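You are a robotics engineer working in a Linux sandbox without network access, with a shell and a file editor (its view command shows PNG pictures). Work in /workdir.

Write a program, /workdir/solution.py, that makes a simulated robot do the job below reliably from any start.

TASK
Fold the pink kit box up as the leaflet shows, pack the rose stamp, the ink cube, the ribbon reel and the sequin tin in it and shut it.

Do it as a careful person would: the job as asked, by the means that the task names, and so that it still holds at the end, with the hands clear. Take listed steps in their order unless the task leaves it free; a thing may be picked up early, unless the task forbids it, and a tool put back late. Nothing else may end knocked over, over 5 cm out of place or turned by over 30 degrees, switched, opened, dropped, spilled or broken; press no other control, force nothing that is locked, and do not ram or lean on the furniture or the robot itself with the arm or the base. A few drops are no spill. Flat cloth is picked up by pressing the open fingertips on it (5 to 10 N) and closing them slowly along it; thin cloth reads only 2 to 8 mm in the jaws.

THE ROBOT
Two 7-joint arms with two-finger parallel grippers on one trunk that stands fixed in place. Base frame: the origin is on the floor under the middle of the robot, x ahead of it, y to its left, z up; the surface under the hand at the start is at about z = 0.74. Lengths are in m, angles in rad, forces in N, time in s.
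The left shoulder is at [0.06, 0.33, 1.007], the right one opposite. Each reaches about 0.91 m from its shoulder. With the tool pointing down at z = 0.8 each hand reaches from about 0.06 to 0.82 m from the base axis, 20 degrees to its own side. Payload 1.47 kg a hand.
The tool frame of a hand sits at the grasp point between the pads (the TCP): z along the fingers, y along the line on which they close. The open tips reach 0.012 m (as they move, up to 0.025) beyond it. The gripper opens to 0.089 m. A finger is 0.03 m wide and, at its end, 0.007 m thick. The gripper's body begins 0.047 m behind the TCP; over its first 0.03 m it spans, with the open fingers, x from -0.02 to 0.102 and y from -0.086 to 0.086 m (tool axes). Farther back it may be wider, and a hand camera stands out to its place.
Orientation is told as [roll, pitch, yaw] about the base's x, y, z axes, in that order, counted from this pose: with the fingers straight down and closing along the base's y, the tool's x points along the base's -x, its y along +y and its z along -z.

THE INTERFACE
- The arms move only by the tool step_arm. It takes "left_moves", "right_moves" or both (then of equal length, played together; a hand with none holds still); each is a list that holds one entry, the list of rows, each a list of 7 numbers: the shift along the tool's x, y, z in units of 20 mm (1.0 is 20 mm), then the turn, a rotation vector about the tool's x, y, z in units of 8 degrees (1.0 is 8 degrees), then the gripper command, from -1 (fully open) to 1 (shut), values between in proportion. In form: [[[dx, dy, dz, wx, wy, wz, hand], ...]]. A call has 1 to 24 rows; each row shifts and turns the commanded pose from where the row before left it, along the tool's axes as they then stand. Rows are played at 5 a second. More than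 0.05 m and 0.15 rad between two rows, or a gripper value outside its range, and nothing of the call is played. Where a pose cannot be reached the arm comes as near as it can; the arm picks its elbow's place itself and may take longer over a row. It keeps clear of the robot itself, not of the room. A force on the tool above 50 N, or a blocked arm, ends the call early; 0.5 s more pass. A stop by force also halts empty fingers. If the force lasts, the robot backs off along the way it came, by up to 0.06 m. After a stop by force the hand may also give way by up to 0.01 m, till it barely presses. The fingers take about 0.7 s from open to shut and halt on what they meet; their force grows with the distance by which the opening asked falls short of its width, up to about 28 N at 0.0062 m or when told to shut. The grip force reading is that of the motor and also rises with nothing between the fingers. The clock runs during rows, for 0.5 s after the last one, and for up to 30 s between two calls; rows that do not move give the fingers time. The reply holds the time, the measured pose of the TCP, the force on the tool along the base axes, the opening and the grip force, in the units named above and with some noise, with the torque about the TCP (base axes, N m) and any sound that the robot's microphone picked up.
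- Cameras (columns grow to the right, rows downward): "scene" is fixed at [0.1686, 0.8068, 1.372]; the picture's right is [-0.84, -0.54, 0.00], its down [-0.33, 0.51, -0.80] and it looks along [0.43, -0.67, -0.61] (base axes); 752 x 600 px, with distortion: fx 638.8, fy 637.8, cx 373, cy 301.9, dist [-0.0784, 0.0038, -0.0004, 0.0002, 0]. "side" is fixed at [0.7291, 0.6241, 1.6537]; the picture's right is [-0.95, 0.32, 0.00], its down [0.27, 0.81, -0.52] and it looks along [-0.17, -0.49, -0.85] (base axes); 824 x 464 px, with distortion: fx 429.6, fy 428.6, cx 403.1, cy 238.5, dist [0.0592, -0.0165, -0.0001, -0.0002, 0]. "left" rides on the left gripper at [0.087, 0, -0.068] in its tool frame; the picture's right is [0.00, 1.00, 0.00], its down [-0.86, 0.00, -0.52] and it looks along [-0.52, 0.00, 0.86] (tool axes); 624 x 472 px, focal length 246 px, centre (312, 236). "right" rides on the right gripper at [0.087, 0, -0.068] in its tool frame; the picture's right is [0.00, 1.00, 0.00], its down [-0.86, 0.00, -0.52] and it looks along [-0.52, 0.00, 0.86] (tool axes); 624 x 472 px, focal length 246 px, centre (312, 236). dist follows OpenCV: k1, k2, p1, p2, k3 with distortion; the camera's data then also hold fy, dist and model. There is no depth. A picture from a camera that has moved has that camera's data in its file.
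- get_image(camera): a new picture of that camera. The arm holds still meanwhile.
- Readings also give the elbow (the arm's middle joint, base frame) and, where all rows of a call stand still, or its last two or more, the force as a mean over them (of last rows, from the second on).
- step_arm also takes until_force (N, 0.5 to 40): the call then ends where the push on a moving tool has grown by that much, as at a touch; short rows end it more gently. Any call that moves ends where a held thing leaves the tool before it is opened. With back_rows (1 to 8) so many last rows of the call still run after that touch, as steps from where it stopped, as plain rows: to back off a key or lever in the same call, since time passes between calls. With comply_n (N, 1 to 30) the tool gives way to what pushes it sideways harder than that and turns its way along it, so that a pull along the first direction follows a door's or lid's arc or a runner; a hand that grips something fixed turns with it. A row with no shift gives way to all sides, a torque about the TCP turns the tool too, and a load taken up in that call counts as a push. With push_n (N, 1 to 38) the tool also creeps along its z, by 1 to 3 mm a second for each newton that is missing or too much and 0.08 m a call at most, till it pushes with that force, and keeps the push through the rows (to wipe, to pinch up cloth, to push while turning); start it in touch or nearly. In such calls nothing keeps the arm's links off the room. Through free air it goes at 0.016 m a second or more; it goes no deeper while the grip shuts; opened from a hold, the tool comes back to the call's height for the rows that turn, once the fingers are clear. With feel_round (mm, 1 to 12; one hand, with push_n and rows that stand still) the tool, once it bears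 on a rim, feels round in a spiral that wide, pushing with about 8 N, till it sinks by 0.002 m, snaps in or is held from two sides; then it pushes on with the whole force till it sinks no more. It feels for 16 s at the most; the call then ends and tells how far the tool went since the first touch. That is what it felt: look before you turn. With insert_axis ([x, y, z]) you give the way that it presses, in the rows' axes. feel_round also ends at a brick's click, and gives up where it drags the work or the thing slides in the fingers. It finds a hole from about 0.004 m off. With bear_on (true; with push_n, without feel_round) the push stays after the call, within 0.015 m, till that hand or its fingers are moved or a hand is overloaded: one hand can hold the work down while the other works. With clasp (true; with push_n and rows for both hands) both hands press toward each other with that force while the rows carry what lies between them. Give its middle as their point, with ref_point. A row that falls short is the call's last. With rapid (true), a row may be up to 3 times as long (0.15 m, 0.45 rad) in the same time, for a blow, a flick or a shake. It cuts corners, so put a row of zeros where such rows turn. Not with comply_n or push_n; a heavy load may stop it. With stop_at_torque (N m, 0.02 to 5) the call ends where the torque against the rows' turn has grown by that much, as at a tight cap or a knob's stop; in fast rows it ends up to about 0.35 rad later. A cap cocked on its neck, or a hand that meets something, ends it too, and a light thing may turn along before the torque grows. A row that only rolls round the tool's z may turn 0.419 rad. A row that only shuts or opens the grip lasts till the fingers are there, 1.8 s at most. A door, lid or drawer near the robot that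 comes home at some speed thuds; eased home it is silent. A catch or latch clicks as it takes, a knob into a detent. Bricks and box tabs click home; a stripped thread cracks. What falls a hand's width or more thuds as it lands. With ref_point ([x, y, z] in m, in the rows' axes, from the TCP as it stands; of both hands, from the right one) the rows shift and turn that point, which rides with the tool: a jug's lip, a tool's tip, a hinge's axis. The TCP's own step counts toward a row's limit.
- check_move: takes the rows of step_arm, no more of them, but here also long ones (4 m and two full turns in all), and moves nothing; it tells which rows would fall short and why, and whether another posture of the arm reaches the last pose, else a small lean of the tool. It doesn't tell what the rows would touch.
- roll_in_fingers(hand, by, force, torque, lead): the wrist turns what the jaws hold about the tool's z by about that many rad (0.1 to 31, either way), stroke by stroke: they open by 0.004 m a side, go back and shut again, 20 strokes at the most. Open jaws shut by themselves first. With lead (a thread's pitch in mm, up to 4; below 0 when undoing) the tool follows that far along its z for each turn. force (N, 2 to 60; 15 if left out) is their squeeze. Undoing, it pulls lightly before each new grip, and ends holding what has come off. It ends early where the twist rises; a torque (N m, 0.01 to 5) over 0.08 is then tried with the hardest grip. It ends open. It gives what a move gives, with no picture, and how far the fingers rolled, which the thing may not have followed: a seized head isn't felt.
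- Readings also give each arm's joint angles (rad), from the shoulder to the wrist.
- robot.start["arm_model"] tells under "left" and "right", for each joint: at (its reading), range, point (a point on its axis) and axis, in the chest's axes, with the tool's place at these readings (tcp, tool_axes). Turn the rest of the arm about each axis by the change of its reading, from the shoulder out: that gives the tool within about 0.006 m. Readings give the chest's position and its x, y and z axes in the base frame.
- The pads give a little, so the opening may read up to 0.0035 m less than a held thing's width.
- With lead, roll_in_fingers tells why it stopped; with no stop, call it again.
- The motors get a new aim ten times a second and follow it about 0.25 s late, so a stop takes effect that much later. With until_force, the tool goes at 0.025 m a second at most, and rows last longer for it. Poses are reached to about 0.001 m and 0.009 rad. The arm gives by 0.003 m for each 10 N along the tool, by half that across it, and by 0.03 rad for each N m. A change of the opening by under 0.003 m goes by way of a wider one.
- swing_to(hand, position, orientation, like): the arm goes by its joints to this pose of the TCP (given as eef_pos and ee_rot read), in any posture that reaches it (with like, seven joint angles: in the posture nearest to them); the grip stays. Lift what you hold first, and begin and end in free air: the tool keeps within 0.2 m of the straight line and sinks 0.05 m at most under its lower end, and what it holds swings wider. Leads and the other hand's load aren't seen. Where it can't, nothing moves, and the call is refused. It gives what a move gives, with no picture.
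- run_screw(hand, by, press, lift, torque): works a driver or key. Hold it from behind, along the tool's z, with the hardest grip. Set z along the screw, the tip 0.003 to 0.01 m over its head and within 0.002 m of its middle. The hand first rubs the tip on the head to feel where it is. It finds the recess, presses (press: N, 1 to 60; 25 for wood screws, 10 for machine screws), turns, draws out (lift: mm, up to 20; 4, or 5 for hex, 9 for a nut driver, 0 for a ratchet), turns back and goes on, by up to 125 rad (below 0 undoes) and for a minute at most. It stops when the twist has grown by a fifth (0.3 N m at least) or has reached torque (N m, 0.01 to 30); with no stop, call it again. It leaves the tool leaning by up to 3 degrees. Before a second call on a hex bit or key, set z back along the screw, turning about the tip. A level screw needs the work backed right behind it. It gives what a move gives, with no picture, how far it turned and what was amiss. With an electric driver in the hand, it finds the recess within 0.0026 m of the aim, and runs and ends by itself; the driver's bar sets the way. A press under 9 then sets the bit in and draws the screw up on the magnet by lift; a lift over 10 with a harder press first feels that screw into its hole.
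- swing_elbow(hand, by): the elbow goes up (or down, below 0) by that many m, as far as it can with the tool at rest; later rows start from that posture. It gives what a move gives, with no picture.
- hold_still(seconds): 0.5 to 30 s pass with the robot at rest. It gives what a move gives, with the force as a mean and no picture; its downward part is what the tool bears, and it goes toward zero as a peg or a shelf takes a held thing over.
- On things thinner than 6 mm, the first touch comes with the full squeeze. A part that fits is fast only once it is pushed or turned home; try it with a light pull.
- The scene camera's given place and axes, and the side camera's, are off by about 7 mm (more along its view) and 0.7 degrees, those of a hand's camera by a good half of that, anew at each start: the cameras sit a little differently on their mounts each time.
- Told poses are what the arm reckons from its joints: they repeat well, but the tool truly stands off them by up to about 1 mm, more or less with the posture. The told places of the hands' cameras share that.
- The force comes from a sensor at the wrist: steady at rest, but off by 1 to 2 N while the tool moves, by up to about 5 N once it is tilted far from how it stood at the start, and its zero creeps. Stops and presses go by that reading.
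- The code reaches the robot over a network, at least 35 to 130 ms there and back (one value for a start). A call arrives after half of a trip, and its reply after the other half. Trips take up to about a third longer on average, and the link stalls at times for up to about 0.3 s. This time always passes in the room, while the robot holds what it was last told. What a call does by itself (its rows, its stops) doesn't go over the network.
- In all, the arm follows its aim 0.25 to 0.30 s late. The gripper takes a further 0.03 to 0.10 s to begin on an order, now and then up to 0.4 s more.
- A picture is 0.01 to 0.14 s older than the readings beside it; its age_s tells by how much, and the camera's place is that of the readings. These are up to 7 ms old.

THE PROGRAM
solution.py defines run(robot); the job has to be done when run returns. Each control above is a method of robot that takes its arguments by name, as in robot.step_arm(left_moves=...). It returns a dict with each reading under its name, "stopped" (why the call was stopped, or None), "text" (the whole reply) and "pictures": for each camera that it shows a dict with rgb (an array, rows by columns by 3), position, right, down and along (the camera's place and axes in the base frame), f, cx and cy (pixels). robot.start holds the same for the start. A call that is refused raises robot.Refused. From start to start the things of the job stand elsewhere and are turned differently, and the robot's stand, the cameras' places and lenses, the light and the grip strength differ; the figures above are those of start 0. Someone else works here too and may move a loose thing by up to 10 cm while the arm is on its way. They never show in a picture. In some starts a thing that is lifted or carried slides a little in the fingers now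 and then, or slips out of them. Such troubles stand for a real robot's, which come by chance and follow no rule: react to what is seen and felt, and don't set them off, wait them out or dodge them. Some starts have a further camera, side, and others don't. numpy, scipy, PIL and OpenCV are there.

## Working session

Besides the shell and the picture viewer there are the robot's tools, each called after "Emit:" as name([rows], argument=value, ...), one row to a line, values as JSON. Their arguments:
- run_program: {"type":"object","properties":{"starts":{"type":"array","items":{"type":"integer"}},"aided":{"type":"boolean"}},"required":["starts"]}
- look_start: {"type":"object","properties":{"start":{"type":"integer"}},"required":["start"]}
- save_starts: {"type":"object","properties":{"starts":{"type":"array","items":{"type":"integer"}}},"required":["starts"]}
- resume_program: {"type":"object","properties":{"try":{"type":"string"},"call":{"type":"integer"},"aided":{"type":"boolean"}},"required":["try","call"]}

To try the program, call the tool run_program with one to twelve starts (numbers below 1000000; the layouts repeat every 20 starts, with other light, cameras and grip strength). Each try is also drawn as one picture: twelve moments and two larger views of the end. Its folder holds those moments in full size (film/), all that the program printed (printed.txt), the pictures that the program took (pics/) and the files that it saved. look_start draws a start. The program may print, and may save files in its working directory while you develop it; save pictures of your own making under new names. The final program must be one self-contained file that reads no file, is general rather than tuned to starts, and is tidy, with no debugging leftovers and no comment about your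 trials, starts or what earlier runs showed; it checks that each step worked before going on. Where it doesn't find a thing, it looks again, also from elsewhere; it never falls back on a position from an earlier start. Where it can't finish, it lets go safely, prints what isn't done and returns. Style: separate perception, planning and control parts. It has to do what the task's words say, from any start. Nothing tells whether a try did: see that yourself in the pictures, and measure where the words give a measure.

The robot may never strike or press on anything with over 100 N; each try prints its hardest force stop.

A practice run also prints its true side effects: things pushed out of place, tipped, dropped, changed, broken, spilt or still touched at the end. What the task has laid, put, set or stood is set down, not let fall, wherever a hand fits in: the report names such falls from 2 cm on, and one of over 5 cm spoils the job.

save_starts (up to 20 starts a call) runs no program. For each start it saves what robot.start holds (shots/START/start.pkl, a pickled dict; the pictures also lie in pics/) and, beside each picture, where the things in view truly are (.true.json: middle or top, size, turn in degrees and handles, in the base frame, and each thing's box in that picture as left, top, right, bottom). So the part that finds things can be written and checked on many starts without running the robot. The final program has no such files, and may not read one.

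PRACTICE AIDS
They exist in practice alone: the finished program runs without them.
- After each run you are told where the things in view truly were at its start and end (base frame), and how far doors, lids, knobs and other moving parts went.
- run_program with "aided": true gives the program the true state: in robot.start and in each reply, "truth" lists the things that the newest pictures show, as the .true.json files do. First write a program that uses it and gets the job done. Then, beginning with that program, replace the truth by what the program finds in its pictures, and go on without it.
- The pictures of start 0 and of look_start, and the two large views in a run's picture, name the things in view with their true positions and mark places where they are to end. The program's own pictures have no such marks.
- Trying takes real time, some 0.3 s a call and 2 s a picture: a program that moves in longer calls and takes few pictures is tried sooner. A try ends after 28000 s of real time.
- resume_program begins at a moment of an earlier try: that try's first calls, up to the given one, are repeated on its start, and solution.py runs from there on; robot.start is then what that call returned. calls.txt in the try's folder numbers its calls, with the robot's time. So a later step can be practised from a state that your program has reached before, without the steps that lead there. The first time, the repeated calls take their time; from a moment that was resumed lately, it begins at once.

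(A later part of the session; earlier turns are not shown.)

Emit:
run_program(starts=[63,68,69,70,73,77], aided=true)

```text
start 63: the program ran to its end; ended at 827 s after 388 calls; force stops 0; side effects: none; picture: runs/057_start63/film.png
truly, at the start (base frame, m): pink kit box middle [0.52, -0.098, 0.741], turned 2.0 degrees; rose stamp middle [0.61, -0.37, 0.751], turned -9.0 degrees; pink kit box inside top [0.52, -0.096, 0.743], turned 2.0 degrees; ink cube middle [0.5, 0.326, 0.75], turned -72.0 degrees; ribbon reel middle [0.579, -0.473, 0.75], turned -74.0 degrees; sequin tin middle [0.689, 0.216, 0.751], turned -61.0 degrees; pink kit box left lid wing middle [0.413, 0.126, 0.741], turned to 0.0 degrees (shut 90.0, open 0.0); pink kit box lid middle [0.512, 0.126, 0.741], turned to 0.0 degrees (shut 90.0, open 0.0); pink kit box lid flap middle [0.508, 0.231, 0.741], turned to 0.0 degrees (shut 90.0, open 0.0); pink kit box left back ear middle [0.407, 0.012, 0.741], turned to 0.0 degrees (shut 90.0, open 0.0); pink kit box back wall middle [0.516, 0.017, 0.741], turned to -0.0 degrees (shut 90.0, open 0.0); pink kit box right lid wing middle [0.611, 0.133, 0.741], turned to 0.0 degrees (shut 90.0, open 0.0); pink kit box left front ear middle [0.415, -0.217, 0.741], turned to -0.0 degrees (shut 90.0, open 0.0); pink kit box inner wall middle [0.527, -0.27, 0.741], turned to -0.0 degrees (shut 90.0, open 0.0); pink kit box wall top middle [0.526, -0.242, 0.741], turned to -0.0 degrees (shut 90.0, open 0.0); pink kit box front wall middle [0.525, -0.213, 0.741], turned to -0.0 degrees (shut 90.0, open 0.0)
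truly, at the end (base frame, m): pink kit box middle [0.497, -0.082, 0.741], turned -1.0 degrees; rose stamp middle [0.53, -0.112, 0.754], turned -1.0 degrees; pink kit box inside top [0.497, -0.081, 0.743], turned -1.0 degrees; ink cube middle [0.453, -0.041, 0.753], turned -90.0 degrees; ribbon reel middle [0.458, -0.107, 0.753], turned -75.0 degrees; sequin tin middle [0.537, -0.05, 0.754], turned 163.0 degrees; pink kit box wall top middle [0.495, -0.168, 0.793], turned to 88.3 degrees (shut 90.0, open 0.0); pink kit box front wall middle [0.495, -0.172, 0.767], turned to 89.4 degrees (shut 90.0, open 0.0); pink kit box lid flap middle [0.495, -0.16, 0.772], turned to 88.3 degrees (shut 90.0, open 0.0); pink kit box inner wall middle [0.495, -0.165, 0.768], turned to 90.9 degrees (shut 90.0, open 0.0); pink kit box right front ear middle [0.55, -0.169, 0.767], turned to 89.6 degrees (shut 90.0, open 0.0); pink kit box left front ear middle [0.44, -0.167, 0.767], turned to 89.6 degrees (shut 90.0, open 0.0); wild rose die middle [0.554, 0.543, 0.776], turned -65.0 degrees; pink kit box lid middle [0.497, -0.076, 0.793], turned to 91.5 degrees (shut 90.0, open 0.0); pink kit box right lid wing middle [0.575, -0.081, 0.773], turned to 92.7 degrees (shut 90.0, open 0.0); pink kit box right side middle [0.581, -0.084, 0.767], turned to 89.2 degrees (shut 90.0, open 0.0)
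truly, parts that move: pink kit box left lid wing turns from 90 (shut) to 0 (open) degrees: 0 at the start, 0 to 149.6 on the way, 89.4 at the end; pink kit box lid turns from 90 (shut) to 0 (open) degrees: 0 at the start, -0.5 to 91.7 on the way, 91.5 at the end; pink kit box lid flap turns from 90 (shut) to 0 (open) degrees: 0 at the start, 0 to 117.3 on the way, 88.3 at the end; pink kit box left back ear turns from 90 (shut) to 0 (open) degrees: 0 at the start, -42.4 to 159 on the way, 89.5 at the end; pink kit box back wall turns from 90 (shut) to 0 (open) degrees: -0 at the start, -0.2 to 90.5 on the way, 88.4 at the end; pink kit box right lid wing turns from 90 (shut) to 0 (open) degrees: 0 at the start, 0 to 155 on the way, 92.7 at the end; pink kit box left front ear turns from 90 (shut) to 0 (open) degrees: -0 at the start, -42.5 to 156.6 on the way, 89.6 at the end; pink kit box inner wall turns from 90 (shut) to 0 (open) degrees: -0 at the start, -0 to 104.6 on the way, 90.9 at the end
388 DONE t 827

start 68: the program ran to its end; ended at 203 s after 86 calls; force stops 0; side effects: none; picture: runs/057_start68/film.png
truly, at the start (base frame, m): pink kit box middle [0.475, -0.056, 0.741], turned -7.0 degrees; rose stamp middle [0.708, -0.248, 0.751], turned 102.0 degrees; pink kit box inside top [0.476, -0.055, 0.743], turned -7.0 degrees; ink cube middle [0.623, 0.3, 0.75], turned -83.0 degrees; ribbon reel middle [0.424, -0.424, 0.75], turned -178.0 degrees; sequin tin middle [0.642, 0.032, 0.751], turned 64.0 degrees; pink kit box left back ear middle [0.381, 0.071, 0.741], turned to 0.0 degrees (shut 90.0, open 0.0); pink kit box left lid wing middle [0.405, 0.182, 0.741], turned to 0.0 degrees (shut 90.0, open 0.0); pink kit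 box inner wall middle [0.454, -0.227, 0.741], turned to 0.0 degrees (shut 90.0, open 0.0); pink kit box wall top middle [0.458, -0.199, 0.741], turned to -0.0 degrees (shut 90.0, open 0.0); pink kit box left front ear middle [0.353, -0.157, 0.741], turned to -0.0 degrees (shut 90.0, open 0.0); pink kit box back wall middle [0.49, 0.058, 0.741], turned to -0.0 degrees (shut 90.0, open 0.0); pink kit box front wall middle [0.461, -0.17, 0.741], turned to -0.0 degrees (shut 90.0, open 0.0); pink kit box lid middle [0.503, 0.166, 0.741], turned to 0.0 degrees (shut 90.0, open 0.0); pink kit box left side middle [0.367, -0.043, 0.741], turned to 0.0 degrees (shut 90.0, open 0.0); pink kit box right front ear middle [0.57, -0.184, 0.741], turned to -0.0 degrees (shut 90.0, open 0.0)
truly, at the end (base frame, m): pink kit box middle [0.476, -0.056, 0.741], turned -7.0 degrees; rose stamp middle [0.708, -0.248, 0.751], turned 102.0 degrees; pink kit box inside top [0.476, -0.055, 0.743], turned -7.0 degrees; ink cube middle [0.623, 0.3, 0.75], turned -83.0 degrees; ribbon reel middle [0.424, -0.424, 0.75], turned -178.0 degrees; sequin tin middle [0.642, 0.032, 0.751], turned 64.0 degrees; pink kit box right back ear middle [0.598, 0.044, 0.741], turned to 0.0 degrees (shut 90.0, open 0.0); box leaflet middle [0.798, 0.05, 0.873], turned -90.0 degrees; pink kit box right side middle [0.584, -0.07, 0.741], turned to 0.0 degrees (shut 90.0, open 0.0); pink kit box right lid wing middle [0.602, 0.157, 0.741], turned to -0.0 degrees (shut 90.0, open 0.0); pink kit box back wall middle [0.49, 0.058, 0.741], turned to 0.0 degrees (shut 90.0, open 0.0); pink kit box lid middle [0.503, 0.166, 0.741], turned to -0.0 degrees (shut 90.0, open 0.0); pink kit box right front ear middle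 [0.57, -0.184, 0.742], turned to 0.0 degrees (shut 90.0, open 0.0); pink kit box inner wall middle [0.454, -0.227, 0.742], turned to -0.0 degrees (shut 90.0, open 0.0); pink kit box wall top middle [0.458, -0.199, 0.742], turned to -0.0 degrees (shut 90.0, open 0.0); pink kit box front wall middle [0.461, -0.17, 0.742], turned to 0.0 degrees (shut 90.0, open 0.0)
truly, parts that move: pink kit box left back ear turns from 90 (shut) to 0 (open) degrees: 0 at the start, 0 to 0 on the way, 0 at the end; pink kit box left lid wing turns from 90 (shut) to 0 (open) degrees: 0 at the start, 0 to 0 on the way, 0 at the end; pink kit box inner wall turns from 90 (shut) to 0 (open) degrees: 0 at the start, 0 to 0 on the way, -0 at the end; pink kit box wall top turns from 90 (shut) to 0 (open) degrees: -0 at the start, -0 to -0 on the way, -0 at the end; pink kit box left front ear turns from 90 (shut) to 0 (open) degrees: -0 at the start, -0 to -0 on the way, 0 at the end; pink kit box back wall turns from 90 (shut) to 0 (open) degrees: -0 at the start, -0 to -0 on the way, 0 at the end; pink kit box front wall turns from 90 (shut) to 0 (open) degrees: -0 at the start, -0 to -0 on the way, 0 at the end; pink kit box lid turns from 90 (shut) to 0 (open) degrees: 0 at the start, 0 to 0 on the way, -0 at the end
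35 Could not bring the blank to the table's edge: there is no free place for the sequin tin
60 Could not bring the blank to the table's edge: there is no free place for the sequin tin
85 Could not bring the blank to the table's edge: there is no free place for the sequin tin
86 GAVE UP bring the blank to the table's edge

start 69: the program ran to its end; ended at 921 s after 424 calls; force stops 0; side effects: none; picture: runs/057_start69/film.png
truly, at the start (base frame, m): pink kit box middle [0.509, 0.027, 0.741], turned -7.0 degrees; rose stamp middle [0.813, -0.184, 0.751], turned 125.0 degrees; pink kit box inside top [0.509, 0.029, 0.743], turned -7.0 degrees; ink cube middle [0.491, 0.424, 0.75], turned 20.0 degrees; ribbon reel middle [0.661, -0.372, 0.75], turned -18.0 degrees; sequin tin middle [0.56, 0.439, 0.751], turned -154.0 degrees; pink kit box left back ear middle [0.415, 0.154, 0.741], turned to 0.0 degrees (shut 90.0, open 0.0); pink kit box wall top middle [0.492, -0.116, 0.741], turned to -0.0 degrees (shut 90.0, open 0.0); pink kit box inner wall middle [0.488, -0.144, 0.741], turned to -0.0 degrees (shut 90.0, open 0.0); pink kit box front wall middle [0.495, -0.087, 0.741], turned to -0.0 degrees (shut 90.0, open 0.0); pink kit box left lid wing middle [0.438, 0.265, 0.741], turned to 0.0 degrees (shut 90.0, open 0.0); pink kit box left front ear middle [0.386, -0.074, 0.741], turned to -0.0 degrees (shut 90.0, open 0.0); pink kit box back wall middle [0.523, 0.141, 0.741], turned to -0.0 degrees (shut 90.0, open 0.0); pink kit box lid middle [0.537, 0.25, 0.741], turned to 0.0 degrees (shut 90.0, open 0.0); pink kit box left side middle [0.4, 0.04, 0.741], turned to -0.0 degrees (shut 90.0, open 0.0); pink kit box right front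 ear middle [0.604, -0.101, 0.741], turned to -0.0 degrees (shut 90.0, open 0.0)
truly, at the end (base frame, m): pink kit box middle [0.498, -0.01, 0.741], turned -1.0 degrees; rose stamp middle [0.526, -0.036, 0.754], turned 179.0 degrees; pink kit box inside top [0.498, -0.008, 0.743], turned -1.0 degrees; ink cube middle [0.453, 0.026, 0.753], turned 0.0 degrees; ribbon reel middle [0.462, -0.034, 0.753], turned -18.0 degrees; sequin tin middle [0.532, 0.023, 0.754], turned -154.0 degrees; pink kit box wall top middle [0.497, -0.096, 0.793], turned to 83.9 degrees (shut 90.0, open 0.0); pink kit box front wall middle [0.497, -0.099, 0.767], turned to 89.5 degrees (shut 90.0, open 0.0); pink kit box inner wall middle [0.497, -0.092, 0.768], turned to 95.5 degrees (shut 90.0, open 0.0); pink kit box lid flap middle [0.497, -0.088, 0.772], turned to 87.4 degrees (shut 90.0, open 0.0); pink kit box right front ear middle [0.552, -0.097, 0.767], turned to 89.6 degrees (shut 90.0, open 0.0); pink kit box left front ear middle [0.442, -0.095, 0.767], turned to 89.6 degrees (shut 90.0, open 0.0); pink kit box back wall middle [0.499, 0.08, 0.767], turned to 87.7 degrees (shut 90.0, open 0.0); pink kit box left back ear middle [0.443, 0.076, 0.767], turned to 89.4 degrees (shut 90.0, open 0.0); pink kit box right back ear middle [0.555, 0.075, 0.767], turned to 89.4 degrees (shut 90.0, open 0.0); pink kit box lid middle [0.498, -0.003, 0.793], turned to 92.0 degrees (shut 90.0, open 0.0)
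truly, parts that move: pink kit box left back ear turns from 90 (shut) to 0 (open) degrees: 0 at the start, -22.4 to 158.4 on the way, 89.4 at the end; pink kit box wall top turns from 90 (shut) to 0 (open) degrees: -0 at the start, -0.8 to 97 on the way, 83.9 at the end; pink kit box inner wall turns from 90 (shut) to 0 (open) degrees: -0 at the start, -0 to 110 on the way, 95.5 at the end; pink kit box front wall turns from 90 (shut) to 0 (open) degrees: -0 at the start, -0.1 to 91.3 on the way, 89.5 at the end; pink kit box left lid wing turns from 90 (shut) to 0 (open) degrees: 0 at the start, 0 to 151.5 on the way, 90.5 at the end; pink kit box left front ear turns from 90 (shut) to 0 (open) degrees: -0 at the start, -22.4 to 160.7 on the way, 89.6 at the end; pink kit box back wall turns from 90 (shut) to 0 (open) degrees: -0 at the start, -0.2 to 90.5 on the way, 87.7 at the end; pink kit box lid turns from 90 (shut) to 0 (open) degrees: 0 at the start, -0.4 to 92 on the way, 92 at the end
318 Could not pack the rose stamp: the box is not in sight
424 DONE t 921

start 70: the program ran to its end; ended at 876 s after 401 calls; force stops 0; side effects: none; picture: runs/057_start70/film.png
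truly, at the start (base frame, m): pink kit box middle [0.601, -0.088, 0.741], turned 13.0 degrees; rose stamp middle [0.845, -0.311, 0.751], turned 9.0 degrees; pink kit box inside top [0.601, -0.086, 0.743], turned 13.0 degrees; ink cube middle [0.471, 0.322, 0.75], turned 133.0 degrees; ribbon reel middle [0.562, -0.433, 0.75], turned 44.0 degrees; sequin tin middle [0.797, 0.29, 0.751], turned -170.0 degrees; pink kit box left lid wing middle [0.453, 0.111, 0.741], turned to 0.0 degrees (shut 90.0, open 0.0); pink kit box left front ear middle [0.52, -0.225, 0.741], turned to -0.0 degrees (shut 90.0, open 0.0); pink kit box lid middle [0.55, 0.13, 0.741], turned to 0.0 degrees (shut 90.0, open 0.0); pink kit box lid flap middle [0.527, 0.233, 0.741], turned to 0.0 degrees (shut 90.0, open 0.0); pink kit box left back ear middle [0.469, -0.001, 0.741], turned to 0.0 degrees (shut 90.0, open 0.0); pink kit box left side middle [0.494, -0.113, 0.741], turned to 0.0 degrees (shut 90.0, open 0.0); pink kit box back wall middle [0.575, 0.024, 0.741], turned to -0.0 degrees (shut 90.0, open 0.0); pink kit box right lid wing middle [0.647, 0.156, 0.741], turned to 0.0 degrees (shut 90.0, open 0.0); pink kit box wall top middle [0.634, -0.228, 0.741], turned to -0.0 degrees (shut 90.0, open 0.0); pink kit box front wall middle [0.627, -0.2, 0.741], turned to -0.0 degrees (shut 90.0, open 0.0)
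truly, at the end (base frame, m): pink kit box middle [0.497, -0.086, 0.741], turned 0.0 degrees; rose stamp middle [0.528, -0.115, 0.754], turned 0.0 degrees; pink kit box inside top [0.497, -0.085, 0.743], turned 0.0 degrees; ink cube middle [0.453, -0.049, 0.753], turned 89.0 degrees; ribbon reel middle [0.458, -0.113, 0.753], turned 45.0 degrees; sequin tin middle [0.532, -0.052, 0.754], turned -171.0 degrees; pink kit box wall top middle [0.496, -0.172, 0.793], turned to 84.4 degrees (shut 90.0, open 0.0); pink kit box front wall middle [0.496, -0.176, 0.767], turned to 89.5 degrees (shut 90.0, open 0.0); pink kit box lid flap middle [0.496, -0.164, 0.773], turned to 87.2 degrees (shut 90.0, open 0.0); pink kit box inner wall middle [0.496, -0.169, 0.768], turned to 95.3 degrees (shut 90.0, open 0.0); pink kit box right front ear middle [0.551, -0.173, 0.767], turned to 89.6 degrees (shut 90.0, open 0.0); pink kit box left front ear middle [0.441, -0.172, 0.767], turned to 89.6 degrees (shut 90.0, open 0.0); pink kit box lid middle [0.497, -0.08, 0.793], turned to 91.9 degrees (shut 90.0, open 0.0); wild rose die middle [0.554, 0.543, 0.776], turned -65.0 degrees; pink kit box right lid wing middle [0.576, -0.083, 0.773], turned to 91.4 degrees (shut 90.0, open 0.0); pink kit box left lid wing middle [0.417, -0.082, 0.773], turned to 88.7 degrees (shut 90.0, open 0.0)
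truly, parts that move: pink kit box left lid wing turns from 90 (shut) to 0 (open) degrees: 0 at the start, 0 to 148.6 on the way, 88.7 at the end; pink kit box left front ear turns from 90 (shut) to 0 (open) degrees: -0 at the start, -27.5 to 158.4 on the way, 89.6 at the end; pink kit box lid turns from 90 (shut) to 0 (open) degrees: 0 at the start, -0.4 to 91.9 on the way, 91.9 at the end; pink kit box lid flap turns from 90 (shut) to 0 (open) degrees: 0 at the start, 0 to 115 on the way, 87.2 at the end; pink kit box left back ear turns from 90 (shut) to 0 (open) degrees: 0 at the start, -27.5 to 159.6 on the way, 89.4 at the end; pink kit box left side turns from 90 (shut) to 0 (open) degrees: 0 at the start, 0 to 146 on the way, 89.2 at the end; pink kit box back wall turns from 90 (shut) to 0 (open) degrees: -0 at the start, -0.2 to 90.5 on the way, 87.7 at the end; pink kit box right lid wing turns from 90 (shut) to 0 (open) degrees: 0 at the start, 0 to 153.3 on the way, 91.4 at the end
401 DONE t 876

start 73: the program ran to its end; ended at 969 s after 463 calls; force stops 1, the hardest at 50 N; side effects: none; picture: runs/057_start73/film.png
truly, at the start (base frame, m): pink kit box middle [0.57, -0.095, 0.741], turned 29.0 degrees; rose stamp middle [0.471, -0.373, 0.751], turned 142.0 degrees; pink kit box inside top [0.569, -0.093, 0.743], turned 29.0 degrees; ink cube middle [0.459, 0.326, 0.75], turned -14.0 degrees; ribbon reel middle [0.593, -0.399, 0.75], turned -54.0 degrees; sequin tin middle [0.659, 0.185, 0.751], turned -22.0 degrees; pink kit box left front ear middle [0.53, -0.248, 0.741], turned to -0.0 degrees (shut 90.0, open 0.0); pink kit box inner wall middle [0.653, -0.245, 0.741], turned to -0.0 degrees (shut 90.0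, open 0.0); pink kit box wall top middle [0.639, -0.22, 0.741], turned to -0.0 degrees (shut 90.0, open 0.0); pink kit box front wall middle [0.625, -0.195, 0.741], turned to -0.0 degrees (shut 90.0, open 0.0); pink kit box left side middle [0.474, -0.148, 0.741], turned to 0.0 degrees (shut 90.0, open 0.0); pink kit box left lid wing middle [0.373, 0.056, 0.741], turned to 0.0 degrees (shut 90.0, open 0.0); pink kit box lid middle [0.461, 0.102, 0.741], turned to 0.0 degrees (shut 90.0, open 0.0); pink kit box lid flap middle [0.41, 0.193, 0.741], turned to 0.0 degrees (shut 90.0, open 0.0); pink kit box left back ear middle [0.419, -0.048, 0.741], turned to 0.0 degrees (shut 90.0, open 0.0); pink kit box back wall middle [0.514, 0.006, 0.741], turned to -0.0 degrees (shut 90.0, open 0.0)
truly, at the end (base frame, m): pink kit box middle [0.443, -0.086, 0.741], turned -1.0 degrees; rose stamp middle [0.475, -0.115, 0.754], turned 179.0 degrees; pink kit box inside top [0.443, -0.084, 0.743], turned -1.0 degrees; ink cube middle [0.401, -0.047, 0.753], turned 0.0 degrees; ribbon reel middle [0.407, -0.11, 0.753], turned -54.0 degrees; sequin tin middle [0.481, -0.053, 0.754], turned 112.0 degrees; pink kit box wall top middle [0.442, -0.172, 0.793], turned to 84.0 degrees (shut 90.0, open 0.0); pink kit box front wall middle [0.442, -0.175, 0.767], turned to 89.5 degrees (shut 90.0, open 0.0); pink kit box lid flap middle [0.442, -0.164, 0.772], turned to 87.5 degrees (shut 90.0, open 0.0); pink kit box inner wall middle [0.442, -0.168, 0.768], turned to 96.3 degrees (shut 90.0, open 0.0); pink kit box right front ear middle [0.497, -0.172, 0.767], turned to 89.6 degrees (shut 90.0, open 0.0); pink kit box left front ear middle [0.387, -0.171, 0.767], turned to 89.6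 degrees (shut 90.0, open 0.0); pink kit box lid middle [0.443, -0.079, 0.793], turned to 91.2 degrees (shut 90.0, open 0.0); pink kit box right lid wing middle [0.522, -0.084, 0.773], turned to 93.0 degrees (shut 90.0, open 0.0); pink kit box right side middle [0.528, -0.087, 0.767], turned to 89.2 degrees (shut 90.0, open 0.0); pink kit box left lid wing middle [0.364, -0.082, 0.773], turned to 89.7 degrees (shut 90.0, open 0.0)
truly, parts that move: pink kit box left front ear turns from 90 (shut) to 0 (open) degrees: -0 at the start, -27.9 to 158.3 on the way, 89.6 at the end; pink kit box inner wall turns from 90 (shut) to 0 (open) degrees: -0 at the start, -0 to 109.2 on the way, 96.3 at the end; pink kit box wall top turns from 90 (shut) to 0 (open) degrees: -0 at the start, -0.9 to 96.9 on the way, 84 at the end; pink kit box front wall turns from 90 (shut) to 0 (open) degrees: -0 at the start, -0.1 to 90.8 on the way, 89.5 at the end; pink kit box left side turns from 90 (shut) to 0 (open) degrees: 0 at the start, 0 to 146.5 on the way, 89.2 at the end; pink kit box left lid wing turns from 90 (shut) to 0 (open) degrees: 0 at the start, 0 to 150.2 on the way, 89.7 at the end; pink kit box lid turns from 90 (shut) to 0 (open) degrees: 0 at the start, -0.5 to 91.2 on the way, 91.2 at the end; pink kit box lid flap turns from 90 (shut) to 0 (open) degrees: 0 at the start, 0 to 117.4 on the way, 87.5 at the end
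55 Could not bring the blank to the table's edge: stopped in row 24 (left hand): the force on the tool passed its limit at 50 N (the readings are from after the stop); the commanded pose is now the measured one
463 DONE t 969

start 77: the program ran to its end; ended at 896 s after 417 calls; force stops 0; side effects: none; picture: runs/057_start77/film.png
truly, at the start (base frame, m): pink kit box middle [0.567, -0.015, 0.741], turned -174.0 degrees; rose stamp middle [0.541, -0.428, 0.751], turned 18.0 degrees; pink kit box inside top [0.568, -0.017, 0.743], turned -174.0 degrees; ink cube middle [0.54, 0.239, 0.75], turned 62.0 degrees; ribbon reel middle [0.455, -0.435, 0.75], turned -65.0 degrees; sequin tin middle [0.557, 0.35, 0.751], turned -29.0 degrees; pink kit box right lid wing middle [0.492, -0.252, 0.741], turned to 0.0 degrees (shut 90.0, open 0.0); pink kit box right front ear middle [0.447, 0.088, 0.741], turned to -0.0 degrees (shut 90.0, open 0.0); pink kit box right back ear middle [0.47, -0.14, 0.741], turned to 0.0 degrees (shut 90.0, open 0.0); pink kit box inner wall middle [0.55, 0.156, 0.741], turned to 0.0 degrees (shut 90.0, open 0.0); pink kit box wall top middle [0.553, 0.128, 0.741], turned to -0.0 degrees (shut 90.0, open 0.0); pink kit box front wall middle [0.556, 0.099, 0.741], turned to -0.0 degrees (shut 90.0, open 0.0); pink kit box right side middle [0.458, -0.026, 0.741], turned to 0.0 degrees (shut 90.0, open 0.0); pink kit box lid middle [0.591, -0.238, 0.741], turned to 0.0 degrees (shut 90.0, open 0.0); pink kit box back wall middle [0.579, -0.129, 0.741], turned to -0.0 degrees (shut 90.0, open 0.0); pink kit box lid flap middle [0.601, -0.342, 0.741], turned to 0.0 degrees (shut 90.0, open 0.0)
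truly, at the end (base frame, m): pink kit box middle [0.446, 0.01, 0.741], turned 180.0 degrees; rose stamp middle [0.477, 0.04, 0.754], turned 0.0 degrees; pink kit box inside top [0.446, 0.008, 0.743], turned 180.0 degrees; ink cube middle [0.406, -0.026, 0.753], turned 89.0 degrees; ribbon reel middle [0.41, 0.036, 0.753], turned -64.0 degrees; sequin tin middle [0.484, -0.024, 0.754], turned -28.0 degrees; pink kit box lid flap middle [0.445, -0.26, 0.892], turned to 40.9 degrees (shut 90.0, open 0.0); pink kit box lid middle [0.445, -0.188, 0.822], turned to -0.5 degrees (shut 90.0, open 0.0); pink kit box right lid wing middle [0.366, -0.178, 0.84], turned to 91.7 degrees (shut 90.0, open 0.0); pink kit box left lid wing middle [0.524, -0.179, 0.84], turned to 93.1 degrees (shut 90.0, open 0.0); pink kit box wall top middle [0.446, 0.096, 0.793], turned to 84.6 degrees (shut 90.0, open 0.0); pink kit box front wall middle [0.446, 0.099, 0.767], turned to 89.5 degrees (shut 90.0, open 0.0); wild rose die middle [0.504, 0.543, 0.776], turned -65.0 degrees; pink kit box inner wall middle [0.446, 0.092, 0.768], turned to 94.6 degrees (shut 90.0, open 0.0); pink kit box right front ear middle [0.391, 0.096, 0.768], turned to 89.6 degrees (shut 90.0, open 0.0); pink kit box left front ear middle [0.502, 0.096, 0.768], turned to 89.6 degrees (shut 90.0, open 0.0)
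truly, parts that move: pink kit box right lid wing turns from 90 (shut) to 0 (open) degrees: 0 at the start, 0 to 153.3 on the way, 91.7 at the end; pink kit box right front ear turns from 90 (shut) to 0 (open) degrees: -0 at the start, -27.9 to 159.7 on the way, 89.6 at the end; pink kit box right back ear turns from 90 (shut) to 0 (open) degrees: 0 at the start, -27.9 to 159.4 on the way, 84.5 at the end; pink kit box inner wall turns from 90 (shut) to 0 (open) degrees: 0 at the start, 0 to 105.3 on the way, 94.6 at the end; pink kit box wall top turns from 90 (shut) to 0 (open) degrees: -0 at the start, -0.8 to 97.3 on the way, 84.6 at the end; pink kit box front wall turns from 90 (shut) to 0 (open) degrees: -0 at the start, -0.1 to 90.8 on the way, 89.5 at the end; pink kit box right side turns from 90 (shut) to 0 (open) degrees: 0 at the start, 0 to 146.6 on the way, 88.9 at the end; pink kit box lid turns from 90 (shut) to 0 (open) degrees: 0 at the start, -0.5 to 7.9 on the way, -0.5 at the end
331 Could not pack the ink cube: the box is not in sight
387 Could not shut the lid: stopped in row 13 (right hand): the arm was blocked (forearm on something outside); the commanded pose is now the measured one
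402 Could not shut the lid: stopped in row 13 (right hand): the arm was blocked; the commanded pose is now the measured one
416 Could not shut the lid: stopped in row 14 (right hand): the arm was blocked (forearm on something outside); the commanded pose is now the measured one
417 GAVE UP shut the lid
```

```bash
cd /workdir && ls && wc -l src/*.py
```

```text
P.py
e1.py
e2.py
e3.py
ed.py
lg
lib0.py
mk.py
mk.sh
pics
py
runs
s1.py
shots
solution.py
src
start0
summ.py
t1.py
t2.py
t3.py
t4.py
t5.py
t6.py
t7.py
t8.py
t9.py
tj.py
v
vz.py
x1.py
  162 src/a_head.py
  135 src/b_model.py
  196 src/c1_view.py
  180 src/c2_scene.py
  373 src/c3_plan.py
  130 src/d_arms.py
  427 src/e_job.py
   83 src/z_dbg.py
 1686 total
```

```bash
cd /workdir && cat src/a_head.py src/b_model.py
```

```text
"""Fold the pink kit box, pack four things in it and shut it.

Lengths are in mm and angles in degrees, except at the robot's interface.
"""
import re
from collections import namedtuple
from contextlib import suppress
from functools import partial
from itertools import product

import cv2
import numpy as np
from scipy import ndimage, optimize, stats
from scipy.spatial import cKDTree
from scipy.spatial.transform import Rotation


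class Trouble(Exception):
    """A step did not work."""


# =============================================================================
# Geometry
# =============================================================================

X, Y, Z = np.eye(3)


def vec(*values):
    return np.array(values, float)


def unit(v):
    return v / np.linalg.norm(v, axis=-1, keepdims=True)


def cos(angle):
    return np.cos(np.radians(angle))


def sin(angle):
    return np.sin(np.radians(angle))


def wrap(angle, period=360.0):
    return (angle + period / 2) % period - period / 2


def heading(v):
    return np.degrees(np.arctan2(v[1], v[0]))


def turn(axis, angle):
    return cv2.Rodrigues(np.radians(angle) * np.asarray(axis, float))[0]


def grid(low, high, cell, z):
    """Points on a level, x down the rows and y along the columns."""
    x, y = np.meshgrid(np.arange(low[0], high[0], cell), np.arange(low[1], high[1], cell), indexing="ij")
    return np.dstack([x, y, np.full(x.shape, z)])


def distance_in_plan(points, others):
    """How far each point is from the nearest of the others, as seen from above."""
    return cKDTree(others[:, :2]).query(points[..., :2])[0]


def crossing(start, ways, low, high):
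    """Where lines enter and leave a box with these corners, in lengths of their ways."""
    a, b = (low - start) / (ways + 1e-9), (high - start) / (ways + 1e-9)
    return np.minimum(a, b).max(axis=-1), np.maximum(a, b).min(axis=-1)


OPEN = 89.0
FINGER_HALF_WIDTH = 15.0
FINGER_END = 6.5

Pose = namedtuple("Pose", "tcp axes gap")


def tip_reach(gap):
    """How far the fingertips stand beyond the TCP; they ride on 55 mm links."""
    return np.sqrt(55.0 ** 2 - (gap / 2 - 9.0) ** 2) - 29.9


def hand_axes(camera, lean_x=0.0, lean_y=0.0):
    """Tool axes with the fingers down, the camera to one side and the wrist leant to +x, +y."""
    upright = np.column_stack([camera, np.cross(-Z, camera), -Z])
    return turn(Y, lean_x) @ turn(X, -lean_y) @ upright


def tip_pose(point, axes, gap, offset=(0, 0, 0)):
    """The pose that puts the middle of the fingertips, plus offset, on point."""
    return Pose(np.asarray(point, float) - offset - axes[:, 2] * tip_reach(gap), axes, gap)


def tip_of(pose):
    return pose.tcp + pose.axes[:, 2] * tip_reach(pose.gap)


def shifted(pose, by):
    return pose._replace(tcp=pose.tcp + by)


ROW_TURN = 7.5  # degrees a row


def twist_between(a, b):
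    return Rotation.from_matrix(a.axes.T @ b.axes).as_rotvec(degrees=True)


def between(a, b, count):
    """So many even steps from one pose to another."""
    twist = twist_between(a, b)
    return [Pose(a.tcp + t * (b.tcp - a.tcp), a.axes @ turn(twist, t), a.gap + t * (b.gap - a.gap))
            for t in np.arange(1, count + 1) / count]


def subdivide(start, poses, step):
    """The poses, with enough others between them for each to be one row from the last."""
    path = []
    for a, b in zip([start] + list(poses), poses):
        rows = max(np.linalg.norm(b.tcp - a.tcp) / step, np.linalg.norm(twist_between(a, b)) / ROW_TURN, 1)
        path += between(a, b, np.ceil(rows))
    return path


SIDES = {"left": 1, "right": -1}


def shoulder(hand):
    return vec(60, 330 * SIDES[hand], 1007)


def spare_reach(hand, pose):
    """How much farther from its shoulder the wrist could be (base frame)."""
    to_flange = pose.tcp - 247 * pose.axes[:, 2] - shoulder(hand)
    along = to_flange @ pose.axes[:, 2]
    return 648 - np.hypot(along, np.sqrt(to_flange @ to_flange - along ** 2) - 76)


class Frame:
    """The box's frame: origin on the table under its floor, y to the lid, x away from the robot.

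    The blank is symmetric, so with the lid on the robot's right the frame is a mirrored one.
    """

    def __init__(self, origin, yaw, lid_side):
        self.origin, self.yaw, self.lid_side = np.array(origin, float), yaw, lid_side
        self.axes = turn(Z, yaw) @ np.diag([1.0, lid_side, 1.0])

    def to_base(self, points):
        return np.asarray(points, float) @ self.axes.T + self.origin

    def to_local(self, points):
        return (np.asarray(points, float) - self.origin) @ self.axes

    def pose(self, pose):
        axes = self.axes @ pose.axes @ np.diag([1.0, self.lid_side, 1.0])
        return Pose(self.to_base(pose.tcp), axes, pose.gap)


def hand_boxes(gap):
    """The hand as boxes (low and high corner, tool axes): fingers, knuckles, body and, last, the camera."""
    pad, tip = gap / 2, tip_reach(gap)
    half = [((-15, pad, tip - 12), (15, pad + 7, tip)),
            ((-15, pad, tip - 30), (15, pad + 12, tip - 12)),
            ((-16, pad, tip - 42), (16, pad + 20, tip - 30)),
            ((-18, pad, tip - 52), (18, pad + 27, tip - 42)),
            ((-20, min(pad, 25), -80), (20, pad + 43, tip - 52))]
    other = [((lo[0], -hi[1], lo[2]), (hi[0], -lo[1], hi[2])) for lo, hi in half]
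    body = [((-38, -52, -300), (38, 52, -47)), ((-58, -30, -125), (-38, 30, -80)), ((38, -25, -105), (116, 25, -55))]
    return np.array(half + other + body, float)


# =============================================================================
# The blank and the things to pack
# =============================================================================

CARD = 3.0
INSIDE_MIDDLE, INSIDE_HALF = vec(0, 1.5), 71.0  # the floor that stays free of wings and flap
ACROSS = {-1: "near", 1: "far"}
ALONG = {-1: "front", 1: "back"}

Panel = namedtuple("Panel", "parent hinge out outline")


def cut_blank():
    """Each panel as it lies flat in the box's frame, with the crease that joins it to its parent."""
    panels = {}

    def add(name, parent, hinge, out, outline, both_halves=False):
        outline = np.array(outline, float)
        if both_halves:
            outline = np.vstack([outline, outline[::-1] * (-1, 1)])
        if cv2.contourArea(outline.astype(np.float32), oriented=True) < 0:
            outline = outline[::-1]
        panels[name] = Panel(parent, hinge + CARD / 2 * Z, out, outline)

    add("floor", None, 0 * Y, Y, [(84, -89), (84, 89)], True)
    add("front wall", "floor", -89 * Y, -Y, [(85.5, -89), (85.5, -140)], True)
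    add("wall top", "front wall", -140 * Y, -Y, [(81, -140), (81, -147)], True)
    add("inner wall", "wall top", -147 * Y, -Y, [(81, -147), (79, -196)], True)
    add("back wall", "floor", 89 * Y, Y, [(84, 89), (84, 140)], True)
    add("lid", "back wall", 140 * Y, Y, [(80, 140), (80, 308)], True)
    add("flap", "lid", 308 * Y, Y, [(75, 308), (63, 351)], True)
    for x, across in ACROSS.items():
        add(f"{across} tab", "inner wall", -196 * Y, -Y, np.multiply([(30, -196), (63, -196), (62, -199), (31, -199)], (x, 1)))
        add(f"{across} side", "floor", 84 * x * X, x * X, np.multiply([(84, -86), (136, -86), (136, 86), (84, 86)], (x, 1)))
        wing = [(80, 146), (95, 153), (106, 164), (115, 177), (122.5, 194), (122.5, 286), (80, 302)]
        add(f"{across} wing", "lid", 80 * x * X, x * X, np.multiply(wing, (x, 1)))
        for y, along in ALONG.items():
            ear = [(88, 86), (134, 86), (134, 125), (124, 145), (88, 145)]
            add(f"{across} {along} ear", f"{across} side", 86 * y * Y, y * Y, np.multiply(ear, (x, y)))
    return panels


PANELS = cut_blank()


class Shape:
    """The blank with its creases bent by the given angles."""

    def __init__(self, angles):
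        self.angles = angles
        self.placing = {None: (np.eye(3), 0 * Z)}
        for name, panel in PANELS.items():
            axes, shift = self.placing[panel.parent]
            bend = turn(np.cross(panel.out, Z), angles.get(name, 0.0))
            self.placing[name] = (axes @ bend, shift + axes @ (panel.hinge - bend @ panel.hinge))

    def bent(self, angles):
        return Shape({**self.angles, **angles})

    def place(self, name, flat, depth=CARD / 2):
        axes, shift = self.placing[name]
        return flat @ axes[:, :2].T + depth * axes[:, 2] + shift

    def surface(self, spacing):
        """Points spread over all panels."""
        return np.vstack([self.place(name, fill(panel.outline, spacing)) for name, panel in PANELS.items()])

    def first_hit(self, eye, points):
        """At what fraction of the way from the eye to each point the line of sight meets card."""
        first = np.full(len(points), np.inf)
        for name, panel in PANELS.items():
            axes, shift = self.placing[name]
            start, ways = (eye - shift) @ axes, (points - eye) @ axes
            share = (CARD * (start[2] > CARD / 2) - start[2]) / (ways[:, 2] + 1e-9)
            offsets = (start[:2] + share[:, None] * ways[:, :2])[:, None] - panel.outline
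            inward = (np.roll(panel.outline, -1, axis=0) - panel.outline)[:, ::-1] * (-1, 1)
            met = (share > 0) & ((offsets * inward).sum(axis=2) >= 0).all(axis=1)
            first[met] = np.minimum(first, share)[met]
        return first

    def edges(self, names, eye, spacing):
        """Points on the rims of the panels' faces toward the eye, with the ways along and off the rim."""
        parts = []
        for name in names:
            axes, shift = self.placing[name]
            points, along = rim_of(PANELS[name].outline, spacing, 3)
            face = CARD * ((eye - shift) @ axes[:, 2] > CARD / 2)
            parts.append([self.place(name, points, face), along @ axes[:, :2].T, (along[:, ::-1] * (1, -1)) @ axes[:, :2].T])
        return np.concatenate(parts, axis=1)


def rim_of(outline, spacing, margin):
    """Points along an outline that keep a margin from its corners, and its direction at each."""
    points, along = [], []
    for a, b in zip(outline, np.roll(outline, -1, axis=0)):
        length = np.linalg.norm(b - a)
        for distance in np.linspace(margin, length - margin, max(0, int((length - 2 * margin) // spacing) + 1)):
            points.append(a + distance * (b - a) / length)
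            along.append((b - a) / length)
    return np.array(points), np.array(along)


def fill(outline, spacing):
    """Points on and within a convex outline."""
    rim = rim_of(outline, spacing, 0)[0]
    middle = rim.mean(axis=0)
    rings = np.arange(1, 0.01, -spacing / np.abs(rim - middle).max())
    return np.vstack([(middle + ring * (rim - middle))[::round(1 / ring)] for ring in rings])


# rings: the look of a thing's top from its middle outward, as outer radius, red and blue over green, and brightness (logs).
# green: the radii between which its green parts tell its turn, and their angle to its length.
# gloss: how far glare may wash its colours out. limit: how unlike that look it may be. corner: its place in the box.
Kind = namedtuple("Kind", "size symmetry rings green gloss limit corner")
KINDS = {
    "rose stamp": Kind(vec(56, 44, 22), 2, [(10.5, 0.32, 0.07, 0), (20, 0.17, -0.28, 0.05)], (11, 18, 0), 0.0, 0.10, (33, -27)),
    "ink cube": Kind(vec(34, 34, 21), 4, [(9, -0.40, -0.24, 0), (18, -0.48, -0.29, -0.1)], (15, 24, 45), 0.5, 0.14, (-39, 36)),
    "ribbon reel": Kind(vec(50, 50, 20), 0, [(18, 0.28, 0.47, 0), (24.5, 0.04, 0.04, 0.6)], None, 0.5, 0.14, (-39, -24)),
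    "sequin tin": Kind(vec(41, 41, 22), 0, [(17.5, 0.09, -0.42, 0), (20.5, 0.08, -0.14, -0.1)], None, 1.0, 0.14, (36, 33)),
}
```

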